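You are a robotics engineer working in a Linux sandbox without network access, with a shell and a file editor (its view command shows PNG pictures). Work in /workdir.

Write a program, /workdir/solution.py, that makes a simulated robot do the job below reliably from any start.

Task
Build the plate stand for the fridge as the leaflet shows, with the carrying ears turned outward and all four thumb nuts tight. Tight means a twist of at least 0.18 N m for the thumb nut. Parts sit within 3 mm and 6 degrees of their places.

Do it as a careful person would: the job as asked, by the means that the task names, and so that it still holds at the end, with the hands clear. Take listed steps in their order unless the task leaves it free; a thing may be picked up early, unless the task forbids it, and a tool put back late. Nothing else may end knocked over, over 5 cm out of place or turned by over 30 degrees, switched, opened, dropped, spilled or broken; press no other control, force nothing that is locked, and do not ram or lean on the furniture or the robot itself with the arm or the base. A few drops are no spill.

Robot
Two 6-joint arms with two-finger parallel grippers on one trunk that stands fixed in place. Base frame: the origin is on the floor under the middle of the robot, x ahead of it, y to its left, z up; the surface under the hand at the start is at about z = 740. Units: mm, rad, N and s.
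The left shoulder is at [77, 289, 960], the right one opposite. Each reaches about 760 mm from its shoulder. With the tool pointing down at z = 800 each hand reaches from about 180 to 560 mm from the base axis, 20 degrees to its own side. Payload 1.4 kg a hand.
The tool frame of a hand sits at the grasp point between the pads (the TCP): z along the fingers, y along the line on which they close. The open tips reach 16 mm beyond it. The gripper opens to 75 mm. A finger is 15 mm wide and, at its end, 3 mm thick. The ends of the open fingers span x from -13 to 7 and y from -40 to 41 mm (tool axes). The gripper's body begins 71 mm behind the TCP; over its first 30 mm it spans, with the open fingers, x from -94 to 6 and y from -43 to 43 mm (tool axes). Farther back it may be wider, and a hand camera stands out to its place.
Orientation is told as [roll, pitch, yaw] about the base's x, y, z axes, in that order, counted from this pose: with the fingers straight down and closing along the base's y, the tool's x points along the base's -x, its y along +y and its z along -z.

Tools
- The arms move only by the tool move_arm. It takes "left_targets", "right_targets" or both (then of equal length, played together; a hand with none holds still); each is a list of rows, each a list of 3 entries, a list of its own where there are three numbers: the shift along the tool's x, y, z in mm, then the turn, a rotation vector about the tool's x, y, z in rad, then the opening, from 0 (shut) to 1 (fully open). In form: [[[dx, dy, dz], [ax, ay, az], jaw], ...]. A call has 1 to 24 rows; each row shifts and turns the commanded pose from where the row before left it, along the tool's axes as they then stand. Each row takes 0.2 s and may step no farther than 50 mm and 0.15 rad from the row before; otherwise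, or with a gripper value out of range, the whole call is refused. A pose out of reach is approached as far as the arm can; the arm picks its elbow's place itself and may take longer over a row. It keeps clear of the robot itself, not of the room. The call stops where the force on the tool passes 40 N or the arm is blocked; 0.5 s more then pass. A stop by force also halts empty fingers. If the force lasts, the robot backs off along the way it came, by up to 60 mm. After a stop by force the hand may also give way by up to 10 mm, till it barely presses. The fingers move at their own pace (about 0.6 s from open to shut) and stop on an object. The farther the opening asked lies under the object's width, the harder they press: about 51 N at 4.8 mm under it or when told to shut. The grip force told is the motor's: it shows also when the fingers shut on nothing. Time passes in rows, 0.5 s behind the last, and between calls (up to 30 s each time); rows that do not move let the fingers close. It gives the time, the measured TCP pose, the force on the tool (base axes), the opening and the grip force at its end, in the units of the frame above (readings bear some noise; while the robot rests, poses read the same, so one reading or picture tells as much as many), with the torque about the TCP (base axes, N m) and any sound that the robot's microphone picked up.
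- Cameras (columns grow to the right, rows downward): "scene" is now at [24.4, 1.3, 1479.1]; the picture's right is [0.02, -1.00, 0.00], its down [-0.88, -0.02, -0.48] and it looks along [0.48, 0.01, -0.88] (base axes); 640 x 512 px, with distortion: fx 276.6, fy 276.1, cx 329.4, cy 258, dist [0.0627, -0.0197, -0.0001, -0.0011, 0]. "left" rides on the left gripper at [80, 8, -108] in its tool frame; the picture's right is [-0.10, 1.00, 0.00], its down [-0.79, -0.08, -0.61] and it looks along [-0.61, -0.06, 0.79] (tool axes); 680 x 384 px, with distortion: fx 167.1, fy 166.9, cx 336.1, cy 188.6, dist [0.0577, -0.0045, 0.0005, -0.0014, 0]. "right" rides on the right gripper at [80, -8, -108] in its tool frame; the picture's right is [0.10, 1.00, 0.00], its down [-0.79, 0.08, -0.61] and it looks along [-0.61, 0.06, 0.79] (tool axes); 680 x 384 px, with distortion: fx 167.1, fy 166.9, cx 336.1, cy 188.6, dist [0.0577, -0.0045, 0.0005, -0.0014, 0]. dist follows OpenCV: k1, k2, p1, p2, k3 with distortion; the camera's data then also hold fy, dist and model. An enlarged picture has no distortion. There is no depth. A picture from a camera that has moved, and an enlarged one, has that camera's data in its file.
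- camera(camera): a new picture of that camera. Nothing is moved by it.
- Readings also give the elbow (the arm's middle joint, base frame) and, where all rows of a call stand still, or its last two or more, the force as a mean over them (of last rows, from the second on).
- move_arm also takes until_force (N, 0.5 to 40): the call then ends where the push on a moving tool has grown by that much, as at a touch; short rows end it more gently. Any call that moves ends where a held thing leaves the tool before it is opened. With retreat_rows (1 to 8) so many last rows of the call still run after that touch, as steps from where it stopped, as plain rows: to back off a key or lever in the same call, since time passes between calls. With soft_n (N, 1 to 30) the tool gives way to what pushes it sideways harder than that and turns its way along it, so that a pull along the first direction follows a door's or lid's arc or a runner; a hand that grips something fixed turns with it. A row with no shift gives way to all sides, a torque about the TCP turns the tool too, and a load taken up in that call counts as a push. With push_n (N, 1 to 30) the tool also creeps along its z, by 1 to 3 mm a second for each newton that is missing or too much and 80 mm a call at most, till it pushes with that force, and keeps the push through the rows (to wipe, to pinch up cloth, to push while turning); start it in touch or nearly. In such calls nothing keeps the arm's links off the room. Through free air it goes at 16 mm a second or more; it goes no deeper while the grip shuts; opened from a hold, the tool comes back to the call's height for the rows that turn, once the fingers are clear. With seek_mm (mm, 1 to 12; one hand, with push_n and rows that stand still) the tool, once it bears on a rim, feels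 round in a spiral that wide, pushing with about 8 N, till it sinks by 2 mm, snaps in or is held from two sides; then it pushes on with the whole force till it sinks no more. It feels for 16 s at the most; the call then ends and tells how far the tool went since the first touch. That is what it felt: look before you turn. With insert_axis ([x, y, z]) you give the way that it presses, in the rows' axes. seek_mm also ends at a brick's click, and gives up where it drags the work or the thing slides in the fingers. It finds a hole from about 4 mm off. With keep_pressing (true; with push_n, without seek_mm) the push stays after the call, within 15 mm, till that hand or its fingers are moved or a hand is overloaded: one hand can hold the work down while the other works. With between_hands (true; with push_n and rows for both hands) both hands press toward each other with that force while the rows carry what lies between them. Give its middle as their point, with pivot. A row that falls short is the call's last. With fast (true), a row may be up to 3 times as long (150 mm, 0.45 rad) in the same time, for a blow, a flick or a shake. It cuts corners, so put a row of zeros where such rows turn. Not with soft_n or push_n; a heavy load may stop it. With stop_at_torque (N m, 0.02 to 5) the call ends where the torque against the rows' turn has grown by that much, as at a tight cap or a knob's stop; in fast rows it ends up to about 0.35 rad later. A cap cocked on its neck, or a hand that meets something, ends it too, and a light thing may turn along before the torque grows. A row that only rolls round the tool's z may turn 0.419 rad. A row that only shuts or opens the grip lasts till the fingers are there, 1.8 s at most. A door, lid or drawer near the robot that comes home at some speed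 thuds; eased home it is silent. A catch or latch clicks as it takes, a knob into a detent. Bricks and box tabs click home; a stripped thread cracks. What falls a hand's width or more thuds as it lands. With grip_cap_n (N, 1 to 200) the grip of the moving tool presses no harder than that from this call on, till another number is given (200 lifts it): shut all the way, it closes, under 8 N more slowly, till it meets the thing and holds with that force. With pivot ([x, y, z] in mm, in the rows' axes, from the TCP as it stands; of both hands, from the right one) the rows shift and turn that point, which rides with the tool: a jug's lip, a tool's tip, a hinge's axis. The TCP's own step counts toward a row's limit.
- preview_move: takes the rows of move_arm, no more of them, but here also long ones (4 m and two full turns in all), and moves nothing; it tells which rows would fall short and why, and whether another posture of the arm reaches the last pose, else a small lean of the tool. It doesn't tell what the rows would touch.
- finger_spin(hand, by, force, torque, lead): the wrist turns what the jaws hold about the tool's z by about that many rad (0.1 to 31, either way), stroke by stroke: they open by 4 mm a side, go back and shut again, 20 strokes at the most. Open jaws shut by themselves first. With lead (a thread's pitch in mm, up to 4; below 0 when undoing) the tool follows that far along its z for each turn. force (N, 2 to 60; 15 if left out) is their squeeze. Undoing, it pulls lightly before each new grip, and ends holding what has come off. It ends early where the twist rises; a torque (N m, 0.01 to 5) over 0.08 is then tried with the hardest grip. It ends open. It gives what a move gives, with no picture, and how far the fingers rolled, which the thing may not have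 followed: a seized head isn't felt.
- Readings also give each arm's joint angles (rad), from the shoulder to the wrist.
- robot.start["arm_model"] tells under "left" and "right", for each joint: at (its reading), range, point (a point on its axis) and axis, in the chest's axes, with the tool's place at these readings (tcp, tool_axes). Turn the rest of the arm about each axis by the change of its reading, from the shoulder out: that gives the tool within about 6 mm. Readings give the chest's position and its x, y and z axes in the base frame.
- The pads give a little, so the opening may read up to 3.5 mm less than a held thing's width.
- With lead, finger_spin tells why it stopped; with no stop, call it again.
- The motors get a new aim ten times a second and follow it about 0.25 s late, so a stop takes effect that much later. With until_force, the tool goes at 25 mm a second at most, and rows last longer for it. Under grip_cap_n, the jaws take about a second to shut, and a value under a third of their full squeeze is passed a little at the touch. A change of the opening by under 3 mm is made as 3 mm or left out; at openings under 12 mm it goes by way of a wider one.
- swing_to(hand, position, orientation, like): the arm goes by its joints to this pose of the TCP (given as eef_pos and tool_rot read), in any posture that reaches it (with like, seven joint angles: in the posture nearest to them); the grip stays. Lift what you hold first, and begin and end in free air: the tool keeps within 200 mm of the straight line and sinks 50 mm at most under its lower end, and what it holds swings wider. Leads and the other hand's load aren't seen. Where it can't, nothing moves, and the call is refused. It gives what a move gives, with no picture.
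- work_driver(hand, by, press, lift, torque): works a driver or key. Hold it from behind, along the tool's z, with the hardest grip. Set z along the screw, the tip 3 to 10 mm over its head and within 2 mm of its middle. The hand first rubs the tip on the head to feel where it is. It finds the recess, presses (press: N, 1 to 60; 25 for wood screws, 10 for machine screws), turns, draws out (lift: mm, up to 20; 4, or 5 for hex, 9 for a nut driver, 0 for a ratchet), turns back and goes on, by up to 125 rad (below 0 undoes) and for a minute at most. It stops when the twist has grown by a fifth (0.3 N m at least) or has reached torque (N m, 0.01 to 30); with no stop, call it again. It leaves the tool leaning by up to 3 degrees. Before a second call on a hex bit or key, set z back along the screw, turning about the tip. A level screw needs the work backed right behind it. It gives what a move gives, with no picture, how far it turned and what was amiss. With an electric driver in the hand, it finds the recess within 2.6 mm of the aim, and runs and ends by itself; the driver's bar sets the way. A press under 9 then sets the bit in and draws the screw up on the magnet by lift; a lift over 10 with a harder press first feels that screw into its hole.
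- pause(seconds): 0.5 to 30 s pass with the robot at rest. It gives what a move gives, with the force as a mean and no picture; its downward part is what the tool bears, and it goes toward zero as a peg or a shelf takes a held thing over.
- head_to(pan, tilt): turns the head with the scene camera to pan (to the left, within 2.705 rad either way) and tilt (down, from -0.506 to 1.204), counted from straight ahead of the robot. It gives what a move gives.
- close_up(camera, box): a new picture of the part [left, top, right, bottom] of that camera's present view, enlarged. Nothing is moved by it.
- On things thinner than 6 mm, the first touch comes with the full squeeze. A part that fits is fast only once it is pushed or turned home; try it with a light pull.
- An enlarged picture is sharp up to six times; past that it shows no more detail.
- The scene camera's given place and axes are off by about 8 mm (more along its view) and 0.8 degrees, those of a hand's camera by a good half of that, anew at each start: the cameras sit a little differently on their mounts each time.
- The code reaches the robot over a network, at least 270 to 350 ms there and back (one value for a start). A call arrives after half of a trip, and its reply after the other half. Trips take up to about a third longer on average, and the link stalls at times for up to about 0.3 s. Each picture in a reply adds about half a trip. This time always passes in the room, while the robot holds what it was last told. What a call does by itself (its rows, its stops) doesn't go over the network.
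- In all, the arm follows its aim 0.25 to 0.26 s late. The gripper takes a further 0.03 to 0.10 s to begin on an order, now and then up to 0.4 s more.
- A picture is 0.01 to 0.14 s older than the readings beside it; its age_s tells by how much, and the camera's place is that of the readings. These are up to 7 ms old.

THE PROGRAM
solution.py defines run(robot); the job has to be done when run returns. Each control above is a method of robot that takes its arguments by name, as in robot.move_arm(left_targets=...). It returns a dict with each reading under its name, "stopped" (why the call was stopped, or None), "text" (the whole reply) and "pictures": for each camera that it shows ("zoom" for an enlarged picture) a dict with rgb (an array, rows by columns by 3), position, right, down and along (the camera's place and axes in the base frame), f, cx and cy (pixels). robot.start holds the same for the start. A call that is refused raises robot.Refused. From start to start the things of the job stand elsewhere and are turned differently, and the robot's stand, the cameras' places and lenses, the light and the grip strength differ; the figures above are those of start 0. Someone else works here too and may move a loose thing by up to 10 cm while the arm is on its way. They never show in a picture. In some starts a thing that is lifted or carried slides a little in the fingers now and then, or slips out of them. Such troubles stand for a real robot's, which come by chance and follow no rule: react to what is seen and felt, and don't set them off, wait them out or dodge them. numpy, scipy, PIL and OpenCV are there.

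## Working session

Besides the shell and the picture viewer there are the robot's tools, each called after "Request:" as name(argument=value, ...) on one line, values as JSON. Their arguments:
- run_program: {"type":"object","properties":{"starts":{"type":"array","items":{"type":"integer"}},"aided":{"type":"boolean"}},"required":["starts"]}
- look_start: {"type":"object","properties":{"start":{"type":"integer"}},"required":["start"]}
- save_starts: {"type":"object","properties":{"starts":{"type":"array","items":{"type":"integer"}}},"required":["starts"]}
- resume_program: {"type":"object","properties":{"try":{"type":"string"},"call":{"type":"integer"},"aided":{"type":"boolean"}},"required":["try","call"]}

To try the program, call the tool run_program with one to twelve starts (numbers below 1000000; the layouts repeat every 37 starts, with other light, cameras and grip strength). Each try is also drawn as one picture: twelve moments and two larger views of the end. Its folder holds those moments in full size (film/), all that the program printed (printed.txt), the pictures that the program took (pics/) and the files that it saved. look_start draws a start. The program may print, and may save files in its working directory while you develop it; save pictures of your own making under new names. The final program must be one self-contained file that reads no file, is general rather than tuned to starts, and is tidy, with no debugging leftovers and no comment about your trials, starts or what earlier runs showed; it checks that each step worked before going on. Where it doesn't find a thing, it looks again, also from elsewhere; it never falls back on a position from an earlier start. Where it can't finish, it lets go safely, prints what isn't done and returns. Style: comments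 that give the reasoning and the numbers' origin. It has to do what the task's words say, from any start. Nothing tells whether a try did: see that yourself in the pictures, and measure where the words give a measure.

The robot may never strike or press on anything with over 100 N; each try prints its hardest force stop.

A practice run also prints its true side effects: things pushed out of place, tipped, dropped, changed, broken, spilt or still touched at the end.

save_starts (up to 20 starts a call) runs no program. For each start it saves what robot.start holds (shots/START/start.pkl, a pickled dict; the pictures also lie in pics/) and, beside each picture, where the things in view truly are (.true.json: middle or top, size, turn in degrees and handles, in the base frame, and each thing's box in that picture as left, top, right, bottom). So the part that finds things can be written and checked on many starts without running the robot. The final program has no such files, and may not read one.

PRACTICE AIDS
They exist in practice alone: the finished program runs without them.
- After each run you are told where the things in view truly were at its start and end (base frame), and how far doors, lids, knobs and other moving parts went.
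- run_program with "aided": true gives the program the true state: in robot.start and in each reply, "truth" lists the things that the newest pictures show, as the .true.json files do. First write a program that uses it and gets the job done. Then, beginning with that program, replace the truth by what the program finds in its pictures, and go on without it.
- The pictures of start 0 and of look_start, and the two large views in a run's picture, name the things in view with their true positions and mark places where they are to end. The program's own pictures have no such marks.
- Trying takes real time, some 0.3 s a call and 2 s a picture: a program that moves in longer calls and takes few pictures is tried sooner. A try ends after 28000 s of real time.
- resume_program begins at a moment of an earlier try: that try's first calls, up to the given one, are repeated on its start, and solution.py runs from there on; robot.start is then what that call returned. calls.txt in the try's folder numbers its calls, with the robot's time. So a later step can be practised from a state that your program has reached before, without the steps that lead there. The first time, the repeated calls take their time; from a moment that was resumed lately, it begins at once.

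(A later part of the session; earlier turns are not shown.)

```bash
cd /workdir && ls && wc -l p/[1-9]*.py && cat build.sh && cat t_flow.py
```

```text
L.sh
__pycache__
a0.txt
a1.txt
build.sh
bundle.py
data.py
dev.py
devrun.py
e1.py
ear.sh
ed.py
exp1.py
exp2.py
exp3.py
exp4.py
exp5.py
exp6.py
exp7.py
kin.py
lay
mat_new0.pkl
mat_new1.pkl
mat_old0.pkl
mat_old1.pkl
mk_sv.py
mont.py
nuts.sh
o.png
o2.png
p
p_bak1
p_bak2
p_bak3
p_bak4
p_bak5
p_bak6
p_bak7
p_bak8
p_bak9
pics
runs
shots
solution.py
src
start0
surveys.pkl
sv.sh
t_25.py
t_25b.py
t_28.py
t_a.py
t_bar.py
t_base.py
t_base2.py
t_base3.py
t_begin.py
t_bundle.py
t_c27.py
t_cal.py
t_cal2.py
t_chart.py
t_col.py
t_col2.py
t_dims.py
t_e2.py
t_e68.py
t_ear.py
t_ear2.py
t_empty.py
t_end.py
t_err.py
t_fa.py
t_far.py
t_far2.py
t_far3.py
t_fing.py
t_fing2.py
t_first.py
t_flow.py
t_fr.py
t_goal.py
t_grip.py
t_h13.py
t_h21.py
t_hold0.py
t_load.py
t_maps.py
t_mat.py
t_mat2.py
t_n14.py
t_n7.py
t_n76.py
t_n77.py
t_n8.py
t_nd.py
t_nd2.py
t_nd3.py
t_nd4.py
t_np.py
t_nut2.py
t_nutcol.py
t_nuts.py
t_nutview.py
t_pitch.py
t_pl.py
t_pl2.py
t_plan.py
t_prev.py
t_prev2.py
t_prev3.py
t_prev4.py
t_prev5.py
t_prev6.py
t_prof.py
t_s17.py
t_s18.py
t_sh2.py
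t_sh3.py
t_sh4.py
t_sh5.py
t_shove.py
t_side.py
t_sl2.py
t_sleeve.py
t_smoke.py
t_st23.py
t_st24.py
t_stand.py
t_survey.py
t_sv2.py
t_sv3.py
t_tilt.py
t_v21.py
t_wh.py
tab.py
tmp
   142 p/10_geometry.py
   276 p/20_shapes.py
   274 p/30_vision.py
   282 p/40_survey.py
   124 p/50_calibration.py
   245 p/60_arms.py
   621 p/70_planning.py
   900 p/80_job.py
  2864 total
#!/bin/sh
cd /workdir; cat p/[1-9]*.py "$@" > ${OUT:-solution.py}
# the planner alone, with an ideal robot and ideal eyes
exec(open('/workdir/t_plan.py').read().split("if __name__")[0])
def load(n):
    ch,B,parts=pickle.load(open(f'lay/{n}.pkl','rb')); chart=Chart.__new__(Chart); chart.__dict__.update(ch)
    return B,[Part(K[k],X,g) for k,X,g in parts],chart
class IdealRig(Rig):
    def __init__(s):
        st=pickle.load(open('shots/0/start.pkl','rb')); s.state=dict(st); s.lenses=st['pictures']; s.rows=0
        s.cal=Calibration({side: inv(read_pose(st, side)) @ frame_of(st['pictures'][side]) for side in SIDES}, None)
        s.arms=[Arm(s,side) for side in SIDES]
    def setq(s,arm,q):
        T=forward(arm.sign,q); s.state[arm.side+'_eef_pos']=T[:3,3]; s.state[arm.side+'_tool_rot']=Rotation.from_matrix((T@DOWN)[:3,:3]).as_euler('xyz'); s.state[arm.side+'_joint angles']=np.insert(q,2,0); arm.aim=q
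    def follow(s,paths,free=0,**k):
        for arm,p in paths.items():
            assert np.isfinite(p).all(); s.setq(arm,p[-1]); s.rows+=len(p)+5
    def get_in_step(s,arm): pass
    def look(s,*a): pass
    def set_jaws(s,o,*a):
        for arm,v in o.items(): arm.jaw=v; s.state[arm.side+'_opening']=max(v,8)
    def call(s,*a,**k): return {'text':'twist'}
def find_in_air(view,kind,X,others):
    f=Fit(X); f.good=1; return f
class IdealJob(Job):
    def __init__(s,n):
        s.rig=IdealRig(); s.cal,s.arms=s.rig.cal,s.rig.arms; B,s.parts,s.chart=load(n); s.cal.move_stand(B); s.seated=[]; s.ghosts=[]; s.homes={}; s.started=None; s.failed=[]; s.surveyed=True; s.searched=[]; s.txt=''
    def survey(s):
        s.surveyed=True
        for a in s.arms: s.park(a)
    def see_stand(s,arm,view=None,also=()): return s.cal.stand()
    def height_in_stand(s,*a,**k): return 0
    def look_closer(s,k,t): s.txt+=' look'
    def hunt(s,k): return False
    def tighten(s,arm,X,at,start): s.txt+="[%.1f]"%start; return 1,at
    def see_nut(s,arm,X): return s.cal.stand()@shift(*s.started[:3,3])@inv(shift(*put(inv(s.cal.stand()),X[:3,3])))@inv(s.cal.stand())@X
    def hand_over(s,*a): s.txt+=' HO'; super().hand_over(*a); arm=s.rig.other(a[0]); s.txt+='(%d,%d,%d)'%tuple(arm.pose[:3,3])
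    def see_part(s,*a): pass
    def see_hold(s,*a): pass
    def check_hold(s,*a): pass
    def calibrate(s,arm): s.txt+=' vp%d'%len(viewpoints(s.room(),arm,put(s.cal.stand(),(0,0,80)),340)[0])
    def pick(s,arm,part,onward):
        X=part.X; super().pick(arm,part,onward); s.txt+=' %s%s%d'%(part.kind.name[:2],arm.side[0].upper(),np.degrees(tilt_of(arm.hold@DOWN)))+('l' if angle_between(arm.grip.pose,arm.grip.held)>.01 else '')+('x%d'%put(arm.hold,(0,0,9))[0] if part.kind is BAR else '')
    def put_down(s,*a): super().put_down(*a); s.txt+='>(%d,%d,%d)'%tuple(s.parts[-1].X[:3,3])
    def seat(s,arm,plan): super().seat(arm,plan); s.txt+='v%d'%plan['drop'] if plan['drop'] else ''
for n in map(int,sys.argv[1:]):
    j=IdealJob(n); t0=time.time(); j.begin()
    for a in j.arms: j.calibrate(a)
    for kind,places in STEPS:
        places=list(places)
        for _ in range(12):
            places=j.open_places(kind,places)
            if not places: break
            try: j.advance(kind,places)
            except Trouble as t:
                j.txt+=f' !!{t} {[(p.centre.round(),int(np.degrees(tilt_of(p.X)))) for p in j.parts if p.kind is kind]}'.replace('array',''); j.seated+=[(kind,Y) for Y in places]; j.parts=[p for p in j.parts if p.kind is not kind or kind is BAR]
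                for a in j.arms: a.part=None; a.jaw=30; j.rig.setq(a,a.solve(park_pose(a)))
                break
    print(n,'t%d rows%d'%(time.time()-t0,j.rig.rows),j.txt,flush=True)
```

```bash
cd /workdir && cat p/80_job.py
```

```text
# --------------------------------------------------------------------------------------- job

PITCH = 1.25  # of the rods' M8 thread
RUN_DOWN = 38.5  # from the thread's start, a nut needs six turns to get to its ear (rad)
TIGHT = 0.18  # as the task asks (N m)
TWIST_DOUBT = 0.1  # by how much friction and noise can make a twist read too high
NUT_OPEN = 38.0  # the jaws' opening between strokes
OFF_NUT = 24.0  # raised by this much from a nut, the fingertips are 1 cm over the rod's end
STRIKE = 0.3  # what a sighting loses in sureness for each closer look that doesn't bear it out
BY_PLATE = PLATE.hi[0] + 72  # nearer than this, the mounting plate may hide a part from the head and from a hand that takes it
HOVER = 5.0  # a part is lined up this far over the rod's end
STAND_POINTS = np.array([(1.12 * x, 1.65 * y, 0) for x, y in RODS] + [(x, y, ROD_TOP) for x, y in RODS])


def park_pose(arm):
    """Up and to the side, out of the head camera's view of the table."""
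    return shift(330, 400 * arm.sign, 1170) @ turn(2, 0.3 * arm.sign) @ turn(1, -1.1) @ DOWN


class Job:
    def __init__(self, robot):
        self.rig = Rig(robot)
        self.cal, self.arms = self.rig.cal, self.rig.arms
        self.chart = None
        self.parts = []  # the loose ones
        self.seated = []  # (kind, pose in the stand's frame)
        self.lined_up = None  # (arm, kind, place) while a part is over its rods
        self.started, self.to_turn = None, 0.0  # the place of a nut that isn't tight yet, and how far it has to go
        self.failed = []  # where a tool was to take a part or to put it in, when that came to nothing
        self.ghosts = []  # where a part seemed to be, but wasn't on a closer look
        self.homes = {}  # for each kind, round what point its parts lay at first
        self.searched = []  # the places at which a hand's camera has looked for missing parts
        self.surveyed = False  # whether nothing has been taken away since the head camera's last look

    # ---- what is where

    @property
    def group(self):
        return [(STAND.body, np.eye(4))] + [(kind.body, Y) for kind, Y in self.seated]

    @property
    def wanted(self):
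        """How many parts of each kind must lie about."""
        gone = [kind for kind, _ in self.seated] + [arm.part.kind for arm in self.arms if arm.part]
        return {kind: count - gone.count(kind) for kind, count in KIT.items()}

    def stand_things(self):
        return [(body, self.cal.stand() @ Y) for body, Y in self.group]

    def loose(self, without=None):
        return [part.thing for part in self.parts if part is not without]

    def room(self, arm=None, without=None):
        other = arm and self.rig.other(arm)
        things = self.stand_things() + self.loose(without) + (self.in_hand(other) if arm else [])
        return Room(self.chart, things, other, failed=self.failed)

    def in_hand(self, arm):
        return [(arm.part.kind.body, arm.pose @ inv(arm.hold))] if arm.part else []

    def take_in_stand(self, name, q, view, fit):
        if not self.cal.saw_stand(name, q, view.camera, fit):
            self.cal.move_stand(fit.X)
            self.cal.saw_stand(name, q, view.camera, fit)

    def survey(self):
        """Parks the arms and finds the stand and the loose parts with the head camera."""
        for arm in self.arms:
            self.park(arm)
        picture = self.rig.overview()
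        view = self.rig.scene_view(picture)
        fit = view.fit(self.group, self.cal.stand(), LEVEL, others=self.loose()) if self.chart else None
        if fit is None or fit.good < SURE:
            fit = max(filter(None, (fit, find_stand(view, self.group[1:]))), key=lambda f: f.good)
            if fit.good < LIKELY:
                raise Trouble("the base isn't to be seen")
            self.cal.move_stand(fit.X)
        self.take_in_stand("scene", None, view, fit)
        view = self.rig.scene_view(picture)
        self.chart = Chart(view, self.stand_things() + self.loose())
        more = {kind: count + (count > 0) * sum(g.kind is kind for g in self.ghosts) for kind, count in self.wanted.items()}
        found = search(view, self.chart, self.cal.stand(), self.stand_things(), more)
        for part in found:
            part.good -= STRIKE * sum(map(part.is_near, self.ghosts))
        # What a hand's camera has seen is known better.
        close = [part for part in self.parts if part.close]
        found = [part for part in found if not any(map(part.is_near, close))]
        missed = [part for part in self.parts if not any(map(part.is_near, close + found))]
        for part in missed:
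            # One that no longer shows is doubtful, unless the stand hides it now.
            if view.hidden(put(part.X, part.kind.corners), self.stand_things(), 3).mean() < 0.3:
                part.good = min(part.good, LIKELY) - 0.02
        self.keep(close + found + missed)
        self.chart, self.surveyed = Chart(view, self.stand_things() + self.loose()), True

    def keep(self, parts):
        """Takes the surest so many of each kind for the loose parts."""
        parts = sorted((p for p in parts if p.good > DOUBTFUL), key=lambda p: (not p.close, -p.good))
        self.parts = [part for kind, count in self.wanted.items() for part in [p for p in parts if p.kind is kind][:count]]
        for kind in {part.kind for part in self.parts} - self.homes.keys():
            self.homes[kind] = np.median([p.centre for p in self.parts if p.kind is kind], axis=0)

    def outlooks(self, target, distances):
        """All (arm, tool pose, camera's place) from which a hand's camera has a point in view."""
        room = self.room()
        return [(arm, T, put(T, self.cal.mounts[arm.side][:3, 3]))
                for arm in self.arms for distance in distances for T in viewpoints(room, arm, target, distance)[1]]

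    def look_closer(self, kind, target):
        """Finds the parts of a kind round a point anew, with a hand's camera from as nearly above as it can get."""
        square = np.array([(x, y, 0) for x in (-1, 0, 1) for y in (-1, 0, 1)])
        screens = self.stand_things() + [p.thing for p in self.parts if norm(p.centre - target) > 20]

        def cost(option):
            arm, T, eye = option
            return np.arccos(unit(eye - target)[2]) + norm(eye - target) / 400 + angle_between(T, park_pose(arm)) / 8 \
                + 3 * np.mean(hidden(eye, target + 15 * square, screens, 3) | hidden(eye, target + 50 * square, [MOUNT], 3))

        options = self.outlooks(target, (220, 300, 400))
        if not options:
            return
        arm, T, _ = min(options, key=cost)
        self.go(arm, T, FULL)
        view = self.rig.look(arm, target + 110 * square, 200)
        for part in (p for p in self.parts if p.kind is kind):
            corners, others = put(part.X, kind.corners), [MOUNT, *self.stand_things(), *self.loose(part)]
            if np.mean(view.inside(view.pixels(corners)) & ~view.hidden(corners, others + view.screens, 3)) > 0.6:
                X, good = find_again(view, part, others, thorough=True)
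                if good > SEEN:
                    part.X, part.good, part.close = X, max(good, part.good), True
                elif not part.close:
                    part.good -= STRIKE
                    self.ghosts.append(part)
        known = [p for p in self.parts if p.kind is not kind or p.close or p.good > SURE]
        lacking = self.wanted[kind] - sum(p.kind is kind for p in known)
        found = search(view, self.chart, self.cal.stand(), self.stand_things() + [p.thing for p in known], {kind: lacking})
        found = [Part(kind, p.X, p.good, close=True) for p in found if p.good > SEEN and not any(map(p.is_near, known))]
        self.keep(found + [p for p in self.parts if not any(map(p.is_near, found))])

    def is_unchecked(self, part):
        return not part.close and not any(norm(part.centre - place) < 20 for place in self.searched)

    def check(self, part):
        self.searched.append(part.centre)
        self.look_closer(part.kind, part.centre)

    def hunt(self, kind):
        """Looks closer at the table, piece by piece, till a part of a kind shows that way. False if none does.

        First come the place where such parts lay, and what the stand and the mounting plate hide from the head.
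        """
        targets = np.array([(x, y, TABLE) for x in (200, 345, 495, 660) for y in np.arange(-480, 481, 160)])
        home = self.homes.get(kind, self.cal.stand()[:3, 3])
        likely = np.array([self.cal.stand()[:3, 3] + (120, 0, 0), home, (170, home[1], TABLE)])
        known = [part for part in self.parts if part.close]
        for target in targets[norm(targets[:, None] - likely, axis=2).min(1).argsort()]:
            if not any(norm(target - place) < 5 for place in self.searched):
                self.searched.append(target)
                self.look_closer(kind, target)
                if any(part.close and part not in known for part in self.parts):
                    return True
        return False

    def take_stock(self):
        """Finds what the head camera doesn't show well, and frees what lies by the mounting plate, before the stand comes near."""
        for kind, count in self.wanted.items():
            for part in [p for p in self.parts if p.kind is kind and (p.good < LIKELY or p.centre[0] < BY_PLATE)]:
                if part in self.parts and not part.close:
                    self.look_closer(kind, part.centre)
            while sum(p.kind is kind and p.good >= LIKELY for p in self.parts) < count and self.hunt(kind):
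                pass
            self.searched = []
        for _ in range(3):
            caught = [p for p in self.parts if p.close and p.centre[0] < BY_PLATE and not can_take(Room(self.chart, []), self.arms, p)]
            if not any(map(self.shove, caught)):
                break

    def see_stand(self, arm, view=None, also=()):
        """The stand's pose as a hand's camera sees it now."""
        view = view or self.rig.look(arm, put(self.cal.stand(), STAND_POINTS))
        others = [*also, *self.in_hand(arm), *hand_at(self.rig.other(arm).pose, self.rig.other(arm).opening)]
        fit = find_stand_again(view, self.group[1:], self.cal.stand(), others)
        if fit.good < LIKELY:
            raise Trouble("the base isn't where it was")
        # The parts in it have play, so the last word goes to its board and rods, if enough of them shows.
        whole = fit.X
        others += [(body, whole @ Y) for body, Y in self.group[1:]]
        fit = view.fit(self.group[:1], whole, (3, 3, 3, 0.01, 0.01, 0.01), others=others, widths=(3, 2, 2))
        if fit.count < 30:
            return whole
        self.take_in_stand(arm.side, arm.read, view, fit)
        moved = self.cal.camera(arm.side, arm.read) @ inv(view.camera)
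        fit = view.fit(self.group[:1], fit.X, (1, 1, 1, 0.002, 0.002, 0.002), inv(moved) @ self.cal.stand(), others=others, widths=(2, 2))
        view.move(moved)
        return moved @ fit.X

    def see_part(self, arm, part):
        """Finds a loose part, and those next to it, anew in a hand's camera."""
        reach = part.centre + np.clip(0.7 * part.kind.size, 30, 45) * np.vstack([np.eye(3), -np.eye(3)])
        view = self.rig.look(arm, np.vstack([put(part.X, part.kind.corners), reach]), 120)
        near = [p for p in self.parts if p is not part and norm(p.centre - part.centre) < 70]
        for p in near:
            X, good = find_again(view, p, [MOUNT, *self.stand_things(), *self.loose(p)], thorough=False)
            if good > SURE:
                p.X, p.close = X, False
        others = self.stand_things() + self.loose(part)
        X, good = find_again(view, part, [MOUNT, *others], thorough=True)
        if good < SEEN:
            # It may lie farther off than that looks.
            for found in search(view, self.chart, self.cal.stand(), others, {part.kind: 1}):
                if found.good > good and not any(found.is_near(p) for p in self.parts if p is not part):
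                    X, good = found.X, found.good
        if good < (SEEN if part.kind is NUT else LIKELY):
            self.parts.remove(part)
            self.ghosts.append(part)
            raise Trouble(f"the {part.kind.name} isn't where it was")
        part.X, part.close = X, True

    def see_hold(self, arm):
        """Measures how a part sits in the fingers."""
        self.check_hold(arm)
        kind, tool = arm.part.kind, arm.pose
        view = self.rig.look(arm, put(tool @ inv(arm.hold), kind.corners), 130)
        fit = find_held(view, kind, tool, arm.hold)
        if kind is NUT and 0 < fit.good < SURE:
            # How a nut is tilted is easy to mistake while it lies on the table.
            other, grip = max(((find_held(view, kind, tool, grip.held), grip) for grip in kind.grips), key=lambda o: o[0].explained)
            if other.good > max(fit.good + 0.2, SURE):
                arm.grip, arm.hold = grip, inv(other.X) @ tool
                raise Trouble("the nut sits otherwise than it was meant to")
        arm.hold = inv(fit.X) @ tool
        return fit

    def holds(self, arm, askew=0.0):
        # The pads give, so a held thing may read up to 3.5 mm thin.
        return -4.5 < arm.opening - arm.grip.width < 3 + askew

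    def check_hold(self, arm, askew=0.0):
        if not self.holds(arm, askew):
            name, arm.part = arm.part.kind.name, None
            raise Trouble(f"the {name} isn't in the hand as it should be")

    # ---- moves

    def go(self, arm, T, opening=None):
        """Takes a hand to T by a free way, once the other one is out of the way."""
        other = self.rig.other(arm)
        if other.jaw > 0 or other.part:
            self.park(other)
        self.travel(arm, T, opening)

    def travel(self, arm, T, opening=None):
        self.rig.get_in_step(arm)
        if opening is not None:
            arm.jaw = min(opening, FULL)
        goal = arm.solve(T)
        postures = None if np.isnan(goal).any() else self.room(arm).route(arm, goal)
        if postures is None:
            raise Trouble(f"the {arm.side} hand has no free way")
        arm.way_out = None
        self.rig.follow({arm: arm.sweep(postures)}, free=True)
        arm.way_out = T

    def park(self, arm):
        if norm((arm.pose - park_pose(arm))[:3, 3]) < 40:
            return
        if self.chart:
            return self.travel(arm, park_pose(arm))
        # Nothing is known of the room yet. A hand may start next to a wall, so it first swings inward;
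        # or over the rods, so it then rises, tipping outward to stay in reach.
        self.rig.get_in_step(arm)
        inward = np.r_[max(arm.q[0], -0.2), arm.q[1:]]
        T = arm.frames(inward)[3]
        raised = shift(*T[:3, 3] + (30, 0, 50)) @ turn(1, -0.4) @ shift(*-T[:3, 3]) @ T
        postures = [q for q in (inward, arm.solve(raised), arm.solve(park_pose(arm))) if np.isfinite(q).all()]
        self.rig.follow({arm: arm.sweep(postures)}, free=True)
< truncated lines 277-607 >
... @ arm.hold)
        self.lined_up, amend = (arm, kind, Y), np.zeros(3)
        self.see_hold(arm)
        stand = self.see_stand(arm)
        if norm(put(stand, STAND_POINTS) - put(planned, STAND_POINTS), axis=1).max() > 12:
            raise Trouble("the base has been moved")

        def over(height):
            return stand @ shift(*amend) @ shift(z=height) @ Y @ arm.hold

        for radius in (1.2, 2.0, 3.0, 2.0, 3.0):
            self.straight(arm, over(entry + HOVER), 12, free=True)
            stand = self.see_stand(arm)
            arm.way_out = over(plan["clear"])
            # The arm gives about 1 mm for each newton, so 6 mm too deep is a light touch.
            self.feel_down(arm, over(entry - (10 if kind is NUT else 6)) @ inv(arm.hold), radius)
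            if kind is not NUT:
                self.straight(arm, over(max(entry - 12, -2)), 4)
            self.cal.move_stand(self.cal.stand(), 1)
            self.see_hold(arm)
            stand = self.see_stand(arm)
            holes = put(inv(stand) @ arm.pose @ inv(arm.hold), kind.holes)
            # A hole that is lower than the rod's end, and not beside the rod, is on it.
            near = norm((holes - put(Y, kind.holes))[:, :2], axis=1).max() < 6
            if near and holes[:, 2].max() - amend[2] < top - {RING: 2.5, NUT: 3.5}.get(kind, 6):
                break
            if near and kind in (SHORT, LONG, NUT):
                # It bears on the rod's end. That tells its distance from the camera better than its size does.
                ray = holes[0] - (inv(stand) @ self.cal.camera(arm.side, arm.read))[:3, 3]
                amend = ray * np.clip(holes[0, 2] - top, -2, 5) / min(ray[2], -0.6 * norm(ray))
            self.straight(arm, over(entry + HOVER + 8), 8)
            self.see_hold(arm)
        else:
            raise Trouble(f"the {kind.name} doesn't go on")
        if kind is NUT:
            self.has_seated(kind, Y)
            arm.part = None
            return self.screw(arm, arm.pose @ inv(arm.hold))
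        self.lower(arm, plan, over(0), Y)

    def lower(self, arm, plan, home, Y):
        """Takes a part that is on its rods down to its place Y, where the tool is at `home`, and lets go."""
        part, hold, height = arm.part, arm.hold, np.inf
        before = plan["before"] @ inv(plan["tool"]) @ shift(z=plan["drop"]) @ home
        for attempt in range(3):
            if attempt:
                # It hangs on its rods: the hand goes back to it the way it left.
                self.parts.append(Part(part.kind, self.cal.stand() @ shift(z=height) @ Y))
                try:
                    self.go(arm, before, arm.grip.width + 9)
                finally:
                    self.parts.pop()
                self.approach(arm, shift(z=max(height, plan["drop"])) @ home)
                self.rig.set_jaws({arm: 0})
                self.has_taken(arm, part, arm.grip.as_held(hold), arm.pose)
                arm.way_out = shift(z=plan["clear"]) @ home
            # A sleeve's chamfer leads it over the rod's shoulder; a flat part has to feel its way.
            T, caught = shift(z=max(plan["drop"] - 3, min(SHOULDER - Y[2, 3], height) - 6)) @ home, False
            for radius in (1.2, 2.0, 3.0) * (len(part.kind.holes) > 1 or attempt > 0):
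                self.feel_down(arm, T @ inv(arm.hold), radius)
                caught = (arm.pose - T)[2, 3] > 4.5
                if not caught:
                    break
            if caught and (T - home)[2, 3] > plan["drop"] + 20:
                # A push of some 20 N may still do it; going on all the way would force it.
                self.straight(arm, shift(z=-15) @ T, 5)
                if (arm.pose - T)[2, 3] > -3:
                    raise Trouble(f"the {part.kind.name} catches on a rod's shoulder")
            self.straight(arm, shift(z=plan["drop"] - 1) @ home, 10)
            self.let_go(arm, before)
            height = self.height_in_stand(arm, part.kind, Y)
            if height is None:
                raise Trouble(f"the {part.kind.name} isn't in its place")
            # The camera tells a height to 2.5 mm.
            if height < 2.5 + attempt:
                return self.has_seated(part.kind, Y)
        raise Trouble(f"the {part.kind.name} is stuck on its way down")

    def has_seated(self, kind, Y):
        self.seated.append((kind, Y))
        self.lined_up, self.searched = None, []
        if kind is NUT:
            self.started, self.to_turn = Y, RUN_DOWN

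    def see_seat(self, arm, kind, Y):
        """How high over its place a hand's camera shows a part from where it is; None if it isn't there."""
        X = self.see_stand(arm, also=[(kind.body, self.cal.stand() @ Y)]) @ Y
        view = self.rig.look(arm, put(X, kind.corners), 130)
        # It may also have caught on the boss or on the rod's shoulder.
        for caught in (0, (BOSS_TOP if kind is RING else SHOULDER) - Y[2, 3]):
            fit = view.fit([(kind.body, np.eye(4))], shift(z=caught) @ X, (1, 1, 3, 0.01, 0.01, 0.01),
                           others=self.stand_things(), widths=(8, 6, 4, 3, 2, 2))
            # Besides its play on the rod, a part seems up to 4 mm off along the line of sight.
            off = kind.centre(fit.X) - kind.centre(X)
            if fit.count > 40 and fit.good > (SURE if caught else LIKELY) and norm(off[:2]) < 5.5 and off[2] > -5:
                return off[2]
        return None

    def height_in_stand(self, arm, kind, Y, look_here=True):
        """Looks for a part at its place; if it doesn't show, then also from the three sides that show most of it."""
        self.cal.move_stand(self.cal.stand(), 1)
        height = self.see_seat(arm, kind, Y) if look_here else None
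        if height is not None:
            return height
        X, things = self.cal.stand() @ Y, self.stand_things()
        self.parts.append(Part(kind, X))
        try:
            lookers, poses, eyes = zip(*self.outlooks(kind.centre(X), (220, 280, 340)))
            eyes = np.array(eyes)
            shown = np.array([np.mean(~hidden(eye, put(X, kind.corners), things, -0.5)) for eye in eyes])
            # From straight above, a part's height doesn't show. Near by and with the same hand is best.
            shown -= 0.5 * unit(eyes - kind.centre(X))[:, 2] ** 4 + norm(eyes - kind.centre(X), axis=1) / 1000
            shown -= [0.1 * (looker is not arm) for looker in lookers]
            for _ in range(3):
                k = shown.argmax()
                self.go(lookers[k], poses[k], FULL)
                height = self.see_seat(lookers[k], kind, Y)
                if height is not None:
                    break
                shown -= ramp(norm(eyes - eyes[k], axis=1), 200, 0)
            return height
        finally:
            self.parts.pop()

    # ---- nuts

    def see_nut(self, arm, X):
        """The nut between the fingers anew; it stays upright and turned as X is."""
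        view = self.rig.look(arm, put(X, NUT.corners), 130)
        fit = find_held(view, NUT, arm.pose, inv(X) @ arm.pose)
        if fit.good < LIKELY or abs(arm.opening - NUT.grips[0].width) > 4.5:
            raise Trouble("the fingers have lost the nut")
        return shift(*(NUT.centre(fit.X) - NUT.centre(X))) @ X

    def turn_nut(self, arm, X, at, start, end, squeeze):
        """Goes back from an angle to the start with open jaws, grips the nut at X, and turns it clockwise to the end."""
        path, jaws = [], []
        if start != at:
            back = rolling(arm, X, at, start, 0.42)
            path, jaws = [arm.q, *back, back[-1], back[-1]], [NUT_OPEN] * (len(back) + 2)
        # Leading it down by half a millimetre more for each rad makes the thread catch.
        forth = rolling(arm, X, start, end, 0.33, (PITCH / (2 * np.pi) + 0.5) * (end - start))
        self.rig.follow({arm: np.vstack([*path, forth])}, jaws=jaws + [0], fast=True, grip_cap_n=squeeze)

    def tighten(self, arm, X, at, start):
        """Turns on with the full grip in small steps; tells the greatest twist, and the angle reached.

        On a tight nut the pads slip at 0.1 to 0.6 N m, by where they are on its twelve flats,
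        so the steps go on for a good flat. Each adds 0.15 N m at most.
        """
        most = 0.0
        for _ in range(13):
            self.turn_nut(arm, X, at, start, start + 0.05, 200)
            at = start = start + 0.05
            most = max(most, arm.torque - TWIST_DOUBT)
            if most > 1.5 * TIGHT:
                break
        return most, at

    def screw(self, arm, X):
        """Runs the nut at X, which the fingers are on, down its rod and tightens it."""
        X = upright(X)
        arm.way_out = shift(z=OFF_NUT) @ X @ NUT.grips[0].held
        (first, last), at, start, most = stroke(arm, X), 0.0, 0.0, 0.0
        for attempt in range(6):
            while self.to_turn > 0:
                # So light a grip just slips when the nut gets home.
                self.turn_nut(arm, X, at, start, last, 10)
                self.to_turn -= last - start
                X, at, start = self.see_nut(arm, X), last, first
            reached, at = self.tighten(arm, X, at, max(first, (first + last) / 2 - 0.35))
            height = (inv(self.see_stand(arm) @ self.started) @ X)[2, 3]
            most = max(most, reached)
            # A twist that only just passes is tried for twice more.
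            if most > TIGHT * (1.25 if attempt < 2 else 1):
                break
            self.to_turn, start = max(4.0, (height - 2) * 2 * np.pi / PITCH), first
        self.rig.set_jaws({arm: NUT_OPEN})
        arm.way_out = shift(z=OFF_NUT) @ arm.pose
        self.straight(arm, arm.way_out, 12)
        # The camera tells a nut's height to 2.5 mm.
        if most < TIGHT or height > 4:
            raise Trouble("a nut doesn't get tight on its ear")
        self.started, self.searched = None, []
        print(f"A thumb nut is tight, with a twist of {most:.2f} N m or more.")

    def screw_anew(self):
        """Takes hold of the nut that has been started, if it is still on its rod, and goes on with it."""
        Y, grip = self.started, NUT.grips[0]
        rest = [(kind, place) for kind, place in self.seated if place is not Y]
        things = [(STAND.body, self.cal.stand())] + [(kind.body, self.cal.stand() @ place) for kind, place in rest]
        ways = {arm: fits(Room(self.chart, things + self.loose()), arm, NUT, self.cal.stand(), Y, [grip]) for arm in self.arms}
        arm = min(ways, key=lambda arm: ways[arm].cost[0])
        if np.isinf(ways[arm].cost[0]):
            raise Trouble("no hand gets at a nut that isn't tight")
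        X = ways[arm][0]["part"]
        self.go(arm, shift(z=OFF_NUT + 6) @ X @ grip.held, NUT_OPEN)
        X = shift(z=3) @ self.see_stand(arm) @ inv(self.cal.stand()) @ X
        fit = find_in_air(self.rig.look(arm, put(X, NUT.corners), 130), NUT, X, [])
        if fit.good < SEEN:
            self.seated, self.started = rest, None
            raise Trouble("a nut has come off its rod")
        X = shift(*(NUT.centre(fit.X) - NUT.centre(X))) @ X
        self.approach(arm, X @ grip.held)
        self.rig.set_jaws({arm: 0}, 10)
        self.screw(arm, X)

    # ---- the whole

    def open_places(self, kind, places):
        """Those of a step's places that are still empty."""
        return [place for place in places
                if not any(k is kind and norm(kind.centre(Y) - kind.centre(place)) < 5 for k, Y in self.seated)]

    def back_out(self):
        """Takes the hands straight out of whatever they are in; only a well held part comes along."""
        for arm in self.arms:
            if arm.part and not self.holds(arm):
                arm.part = None
            if not arm.part and arm.jaw == 0:
                self.rig.set_jaws({arm: max(arm.opening, arm.grip.width if arm.grip else 0) + 10})
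            if arm.way_out is not None and apart(arm.way_out, arm.pose) > 10:
                T, arm.way_out = arm.way_out, None
                self.straight(arm, T, 10)

    def recover(self):
        """After a step has gone wrong: looks at the table anew and empties the hands."""
        self.back_out()
        self.survey()
        for arm in self.arms:
            if arm.part:
                self.lined_up = None
                self.empty(arm)
        if self.lined_up:
            # A part that has slipped out over its rod may have slid into its place.
            (arm, kind, Y), self.lined_up = self.lined_up, None
            height = 0.0 if kind is NUT else self.height_in_stand(arm, kind, Y, look_here=False)
            if height is not None and height < 4:
                self.has_seated(kind, Y)
                self.survey()
            elif height is not None:
                # It hangs at the rod's end, from where it can be lifted off like any loose part.
                self.keep([Part(kind, shift(z=height) @ self.cal.stand() @ Y, close=True), *self.parts])

    def persist(self, step, *arguments):
        """Does a step, anew after each setback."""
        for attempt in range(10):
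            try:
                if attempt:
                    self.recover()
                return step(*arguments)
            except SETBACKS as setback:
                print(f"Setback: {setback}.")
                last = setback
        raise last

    def assemble(self):
        for kind, places in STEPS:
            if self.open_places(kind, places) and kind in (RING, BAR, NUT):
                self.persist(self.survey)
            # Enough for each part to need two stops, a search and its way cleared.
            for _ in range(8 * len(places) + 20):
                if not self.open_places(kind, places) and self.started is None:
                    break
                self.persist(self.advance, kind, places)
            else:
                raise Trouble(f"the {kind.name} gets no nearer to its place")

    def build(self):
        try:
            self.persist(self.begin)
            for arm in self.arms:
                self.persist(self.calibrate, arm)
            self.persist(self.take_stock)
            self.assemble()
            self.persist(self.survey)
        except SETBACKS as setback:
            self.give_up(setback)
        else:
            print("The plate stand is built, and its four thumb nuts are tight.")

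    def give_up(self, setback):
        """Puts down what is held, takes the hands away, and tells what is left to do."""
        self.lined_up = None
        for step in (self.recover, self.back_out, *(functools.partial(self.park, arm) for arm in self.arms)):
            with contextlib.suppress(*SETBACKS):
                step()
        left = [f"{len(self.open_places(*step))} x {step[0].name}" for step in STEPS if self.open_places(*step)]
        print(f"Not finished, as {setback}. Still to fit: {', '.join(left) or 'nothing'}.",
              "One nut isn't tight." * (self.started is not None))


def run(robot):
    Job(robot).build()
```

```bash
cd /workdir && sed -n 255,450p p/80_job.py
```

```text
            arm.jaw = min(opening, FULL)
        goal = arm.solve(T)
        postures = None if np.isnan(goal).any() else self.room(arm).route(arm, goal)
        if postures is None:
            raise Trouble(f"the {arm.side} hand has no free way")
        arm.way_out = None
        self.rig.follow({arm: arm.sweep(postures)}, free=True)
        arm.way_out = T

    def park(self, arm):
        if norm((arm.pose - park_pose(arm))[:3, 3]) < 40:
            return
        if self.chart:
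            return self.travel(arm, park_pose(arm))
        # Nothing is known of the room yet. A hand may start next to a wall, so it first swings inward;
        # or over the rods, so it then rises, tipping outward to stay in reach.
        self.rig.get_in_step(arm)
        inward = np.r_[max(arm.q[0], -0.2), arm.q[1:]]
        T = arm.frames(inward)[3]
        raised = shift(*T[:3, 3] + (30, 0, 50)) @ turn(1, -0.4) @ shift(*-T[:3, 3]) @ T
        postures = [q for q in (inward, arm.solve(raised), arm.solve(park_pose(arm))) if np.isfinite(q).all()]
        self.rig.follow({arm: arm.sweep(postures)}, free=True)

    def straight(self, arm, T, step=15.0, free=False):
        self.rig.follow({arm: arm.line(T, step)}, free)

    def approach(self, arm, T):
        """Goes straight to T in two moves; the first shows how the joints lag on this way."""
        near = T.copy()
        near[:3, 3] += 0.45 * (arm.pose - T)[:3, 3]
        self.straight(arm, near, free=True)
        self.straight(arm, T, 10)
        miss = (T - arm.pose)[:3, 3]
        if 3.5 < norm(miss) < 12 and arm.force < 10:
            # It doesn't bear on anything; stretched far out, the joints have more friction than was learnt.
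            self.straight(arm, shift(*miss) @ T, 4)
        if norm((arm.pose - T)[:3, 3]) > 9:
            arm.in_step = False
            raise Trouble(f"the {arm.side} hand doesn't get to its grip")

    def begin(self):
        self.rig.call("head_to", pan=0.0, tilt=1.03)
        self.survey()

    def calibrate(self, arm):
        """Shows a hand's camera the stand from four postures that differ as much as they can."""
        q, T = viewpoints(self.room(), arm, put(self.cal.stand(), (0, 0, 80)), 340)
        lens, chosen, pictures = self.rig.lenses[arm.side], [], []
        novelty = -norm(q - np.median(q, axis=0), axis=1)
        while len(chosen) < 4:
            chosen.append(novelty.argmax())
            novelty = norm((q[:, None] - q[chosen]) * [2, 2, 2, 1, 1, 0.5], axis=2).min(1)
        for k in sorted(chosen, key=lambda k: T[k, 2, 2]):
            self.go(arm, T[k], FULL)
            pictures.append(self.rig.snap(arm.side, lens["f"] * np.array([-1, -1, 1, 0.13]) + [lens["cx"], lens["cy"]] * 2))
            self.see_stand(arm, self.rig.hand_view(arm, pictures[-1]))
        self.cal.saw_fingertips(arm.side, pictures, arm.opening)

    # ---- the base

    def bring_stand_near(self):
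        """Carries the base to where every nut can be reached from straight above."""
        while overreach(self.arms, self.cal.stand()) > 8:
            here = self.cal.stand()
            for goal, blockers in itertools.islice(stand_goals(self.chart, self.parts, self.arms, here), 30):
                plan = carry_plan(self.chart, [p.thing for p in self.parts if p not in blockers], self.group, self.arms, here, goal)
                if plan:
                    break
            else:
                # With fewer parts about, there may be a way later on.
                return
            # Next to the finished stand, a part may be out of any hand's way.
            built = [(STAND.body, goal)] + [(kind.body, goal @ Y) for kind, places in STEPS for Y in places]
            blockers += [p for p in self.parts if norm(p.centre - goal[:3, 3]) < 330 and p not in blockers
                         and not can_take(Room(self.chart, built), self.arms, p) and can_take(self.room(without=p), self.arms, p)]
            if blockers:
                self.set_aside(blockers[0], [(STAND.body, X) for X in carried(here, goal, 0, (0.5, 1))])
            else:
                self.carry_stand(goal, *plan)
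                self.survey()

    def carry_stand(self, goal, lift, holds):
        for arm, (hold, before, _) in holds.items():
            self.go(arm, self.cal.stand() @ before, 22)
            stand = self.see_stand(arm)
            self.approach(arm, stand @ hold)
            self.rig.set_jaws({arm: 0})
            if not 5 < arm.opening < 11:
                raise Trouble("a hand has missed its rod")
        here = self.cal.stand()
        rows = max(norm((goal - here)[:3, 3]), 130 * angle_between(here, goal)) / 9
        up = eased(lift / 8)
        way = np.array([*(shift(z=s * lift) @ here for s in up), *carried(here, goal, lift, eased(rows)),
                        *(shift(z=(1 - s) * lift) @ goal for s in up)])
        try:
            self.rig.follow({arm: arm.solve(way @ hold) for arm, (hold, _, _) in holds.items()})
        except Trouble:
            # Stopped on the way: it is set down where it is.
            poses = [arm.pose @ inv(hold) for arm, (hold, _, _) in holds.items()]
            x, y, z = np.mean(poses, axis=0)[:3, 3]
            goal = shift(x, y, TABLE) @ turn(2, yaw_of(sum(poses)))
            way = np.array([shift(z=(1 - s) * (z - TABLE)) @ goal for s in up])
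            self.rig.follow({arm: arm.solve(way @ hold) for arm, (hold, _, _) in holds.items()})
        finally:
            self.cal.move_stand(goal, 15)
            for arm, (_, _, after) in holds.items():
                arm.way_out = goal @ after
        self.rig.set_jaws({arm: 22 for arm in holds})
        for arm in holds:
            self.straight(arm, arm.way_out)
            self.travel(arm, park_pose(arm))

    # ---- parts

    def choose(self, kind, places):
        """The loose part of a kind that is easiest to bring to one of the places, the arm for it, and the way on."""
        options = []
        for part in self.parts:
            if part.kind is kind:
                room = self.room(without=part)
                options.append((part, room, {arm: takes(room, arm, part, kind.grips).cost for arm in self.arms}))
        options = [o for o in options if np.isfinite(list(o[2].values())).any()]
        options.sort(key=lambda o: np.min(list(o[2].values())) + 3 * (1 - o[0].good))
        best = np.inf, None
        for part, room, take in options:
            onward = Onward(room, self.arms, kind, self.cal.stand(), places)
            if min((take[arm] + onward.cost[arm]).min() for arm in self.arms) > Onward.EASY:
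                onward.allow_stops(self.shelves(kind))
            for arm in self.arms:
                if (take[arm] + onward.cost[arm]).min() < best[0]:
                    best = (take[arm] + onward.cost[arm]).min(), (part, arm, onward)
            if best[0] < Onward.EASY + Onward.STOP:
                break
        return best[1]

    def shelves(self, kind):
        """Places on the stand where a part can be put down for the other hand: for nuts, the upper bars."""
        bars = [Y for k, Y in self.seated if k is BAR and Y[2, 3] > LOWER_BARS + 10]
        return [Part(kind, self.cal.stand() @ Y @ shift(z=11)) for Y in bars if kind is NUT]

    def pick(self, arm, part, onward):
        """Takes a part by the grip that costs least, with `onward` counted in for each."""
        grips, tried = part.kind.grips, []
        for _ in range(5):
            take = takes(self.room(without=part), arm, part, grips, tried=tried)
            g = (take.cost + onward).argmin()
            if np.isinf(take.cost[g] + onward[g]):
                raise Trouble(f"the {part.kind.name} can't be taken as it lies")
            plan, opening = take[g], grips[g].span + 14
            if tried and apart(plan["before"], arm.pose) < 30:
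                break
            self.go(arm, plan["before"], opening)
            self.failed.append(plan["tool"])
            if not behind_plate(arm, arm.pose, part.centre):
                self.see_part(arm, part)
            tried.append(self.failed.pop())
        else:
            raise Trouble(f"the {part.kind.name} looks different from each side")
        arm.jaw = opening
        self.failed.append(plan["tool"])
        part.close = self.surveyed = False
        self.approach(arm, plan["tool"])
        self.rig.set_jaws({arm: 0})
        self.parts.remove(part)
        self.has_taken(arm, part, grips[g], plan["tool"])
        arm.way_out = shift(z=LIFT) @ plan["tool"]
        self.straight(arm, arm.way_out, 10)
        self.see_hold(arm)
        self.failed.pop()

    def has_taken(self, arm, part, grip, aimed):
        """Notes how a part is held: the jaws centre it and set it square, but leave the hand's other errors."""
        arm.part, arm.grip = part, grip
        arm.hold = grip.held @ twist(untwist(inv(aimed) @ arm.pose) * [1, 0, 1, 0, 1, 0])
        # One that is taken askew may not be free to turn till it is lifted.
        self.check_hold(arm, grip.span - grip.width)

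    def hand_over(self, giver, onward):
        """Passes a part to the other hand in the air; that turns it over if need be."""
        taker, part = self.rig.other(giver), giver.part
        X, grip, hold = meeting(self.chart, self.stand_things() + self.loose(), giver, onward)
        self.go(giver, X @ giver.hold)
        giver.way_out = None
        self.see_hold(giver)
        X = giver.pose @ inv(giver.hold)
        self.travel(taker, X @ hold @ shift(z=-BACK), grip.width + 14)
        for back in (25, 0):
            view = self.rig.look(taker, put(X, part.kind.corners), 130)
            fit = find_in_air(view, part.kind, X, hand_at(giver.pose, giver.opening))
            if fit.good < LIKELY:
                raise Trouble(f"the {taker.side} hand doesn't see the {part.kind.name} that is held out")
            X = fit.X
            self.straight(taker, X @ hold @ shift(z=-back), 8, free=back > 0)
        self.rig.set_jaws({taker: 0})
        self.has_taken(taker, part, grip, X @ hold)
        taker.way_out = None
```

```bash
cd /workdir && sed -n 450,612p p/80_job.py
```

```text
        taker.way_out = None
        self.let_go(giver, giver.pose @ shift(z=-BACK))
        self.see_hold(taker)

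    def let_go(self, arm, before):
        part, opening = arm.part, arm.grip.width + 9
        self.rig.set_jaws({arm: opening})
        arm.part, arm.way_out = None, before
        self.straight(arm, before, 12)
        return part

    def best_stop(self, arm, stops):
        """How to put the held part on the stop that costs least, of some (spot, cost from there); or None."""
        room, grip, best = self.room(), arm.grip.as_held(arm.hold), (np.inf, None)
        for spot, rest in stops:
            down = takes(room, arm, spot, [grip], letting_go=True)
            if down.cost[0] + rest < best[0]:
                best = down.cost[0] + rest, down[0]
        return best[1]

    def put_down(self, arm, stops):
        plan = self.best_stop(arm, stops)
        if plan is None:
            raise Trouble(f"there is no place to put the {arm.part.kind.name} down")
        released = plan["tool"] @ inv(arm.hold)
        self.go(arm, shift(z=LIFT) @ plan["tool"])
        self.see_hold(arm)
        T = released @ arm.hold
        self.straight(arm, shift(z=6) @ T, 10, free=True)
        # A millimetre too deep, so that it surely stands; the arm gives.
        self.straight(arm, shift(z=-1) @ T, 4)
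        part = self.let_go(arm, plan["before"] @ inv(plan["tool"]) @ T)
        self.parts.append(Part(part.kind, plan["part"]))

    def empty(self, arm):
        """Puts down what a hand holds: the right way up if it can, else in another way to lie, else back where it was."""
        kind = arm.part.kind
        places = spots(self.room(), kind, 80)
        tipped_over = (Part(kind, kind.resting(R, place.centre, kind.bottom(place.X)))
                       for place in places[:15] for rests in kind.rests[1:] if kind.round for R in rests)
        for group in (places, tipped_over, [arm.part]):
            stops = list(itertools.islice(((place, 0.0) for place in group if self.best_stop(arm, [(place, 0.0)])), 8))
            if stops:
                break
        self.put_down(arm, stops)

    def set_aside(self, part, keep_free):
        """Puts a part that is in the way somewhere else."""
        room = self.room(without=part)
        places = spots(Room(self.chart, self.stand_things() + self.loose() + keep_free), part.kind, 30)
        options = []
        for arm in self.arms:
            onward = np.min([takes(room, arm, place, part.kind.grips, True).cost for place in places], axis=0)
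            options.append(((takes(room, arm, part, part.kind.grips).cost + onward).min(), arm, onward))
        _, arm, onward = min(options, key=lambda o: o[0])
        self.pick(arm, part, onward)
        self.put_down(arm, [(place, 0.0) for place in places])

    def shove(self, part):
        """Pushes a part along the table to where it can be taken, and finds it again. False if there is no way."""
        # A sleeve that stands would only topple, or be forced against its peg.
        plan = np.ptp(put(part.X, part.kind.corners)[:, 2]) < 50 and shove_plan(self.room(without=part), self.arms, part)
        if not plan:
            return False
        arm, poses, X = plan
        self.go(arm, poses[0], SHOVE_GAP)
        self.failed.append(poses[1])
        self.straight(arm, poses[1], 10)
        part.X, part.good, part.close, self.surveyed = X, LIKELY, False, False
        self.rig.follow({arm: arm.sweep(arm.solve(np.array(poses[2:-1])))})
        arm.way_out = poses[-1]
        self.straight(arm, poses[-1])
        self.look_closer(part.kind, part.centre)
        return True

    def in_the_way(self, part):
        """A loose part that can be taken, and has to go before this one can; or None."""
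        def free(p, without):
            return can_take(Room(self.chart, self.stand_things() + [q.thing for q in self.parts if q not in without]), self.arms, p)

        near = sorted((p for p in self.parts if 0 < norm(p.centre - part.centre) < 280), key=lambda p: norm(p.centre - part.centre))
        if not free(part, [part, *near]):
            return None
        for p in near[::-1]:
            if free(part, [part, *(q for q in near if q is not p)]):
                near.remove(p)
        return next((p for p in near if free(p, [p])), None)

    def make_available(self, kind):
        """When no part of a kind can be taken: looks closer at one, clears the way to one, shifts one, or looks for more."""
        if not self.surveyed:
            return self.survey()
        stuck = [part for part in self.parts if part.kind is kind]
        for part in stuck:
            if self.is_unchecked(part):
                return self.check(part)
        for part in stuck:
            blocker = self.in_the_way(part)
            if blocker:
                return self.set_aside(blocker, [(part.kind.body, shift(x, y) @ part.X) for x in (-180, -90, 0) for y in (-60, 0, 60)])
        if any(self.shove(part) for part in stuck if part.close):
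            return None
        if sum(part.close for part in stuck) == self.wanted[kind] or not self.hunt(kind):
            self.ghosts, self.searched = [], []
            for part in stuck:
                part.close = False
            raise Trouble(f"no {kind.name} can be found and taken")

    def advance(self, kind, places):
        """Brings one part to one of the open places, or a stop nearer to it."""
        if self.started is not None:
            return self.screw_anew()
        places = self.open_places(kind, places)
        if not places:
            return None
        self.bring_stand_near()
        chosen = self.choose(kind, places)
        if chosen is None:
            return self.make_available(kind)
        part, arm, onward = chosen
        if part.centre[0] < BY_PLATE and self.is_unchecked(part):
            return self.check(part)
        self.pick(arm, part, onward.cost[arm])
        for _ in range(2):
            room, grip = self.room(), arm.grip.as_held(arm.hold)
            way = min((fits(room, arm, kind, self.cal.stand(), place, [grip]) for place in places), key=lambda way: way.cost[0])
            if way.cost[0] < 3 * Onward.EASY:
                self.failed.append(way[0]["part"] @ arm.hold)
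                self.seat(arm, way[0])
                return self.failed.pop()
            onward.allow_stops(self.shelves(kind))
            if not self.best_stop(arm, onward.stops):
                onward.add_stops(arm, grip)
            if self.best_stop(arm, onward.stops):
                break
            self.hand_over(arm, onward.in_one_hand[self.rig.other(arm)])
            arm = self.rig.other(arm)
        self.put_down(arm, onward.stops)

    def feel_down(self, arm, X, radius):
        """Lowers the held part to X and circles there, so that its holes find the rods if it bears on them."""
        swing = radius / ROD_X * (len(arm.part.kind.holes) > 1)
        poses = [shift(z=z) @ X for z in (7, 4, 2)]
        for k, size in enumerate(np.interp(range(15), (0, 4, 11, 14), (0.3, 1, 1, 0))):
            aside = radius * size * np.array([np.cos(k), np.sin(k)])
            poses.append(shift(*aside) @ X @ turn(2, 0.7 * swing * size * np.sin(1.5 * k)))
        path = arm.solve(np.array(poses) @ arm.hold)
        if np.isnan(path).any():
            raise Trouble(f"the {arm.side} hand's way is out of reach")
        self.rig.follow({arm: path})

    def seat(self, arm, plan):
        """Lines the held part up over its rods, lowers it and lets go."""
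        kind, planned = arm.part.kind, self.cal.stand()
        Y = inv(planned) @ plan["part"]
        top = BOSS_TOP if kind is RING else ROD_TOP
        entry = top - Y[2, 3]
        self.go(arm, shift(z=plan["clear"]) @ plan["part"] @ arm.hold)
        self.lined_up, amend = (arm, kind, Y), np.zeros(3)
        self.see_hold(arm)
        stand = self.see_stand(arm)
        if norm(put(stand, STAND_POINTS) - put(planned, STAND_POINTS), axis=1).max() > 12:
            raise Trouble("the base has been moved")
```

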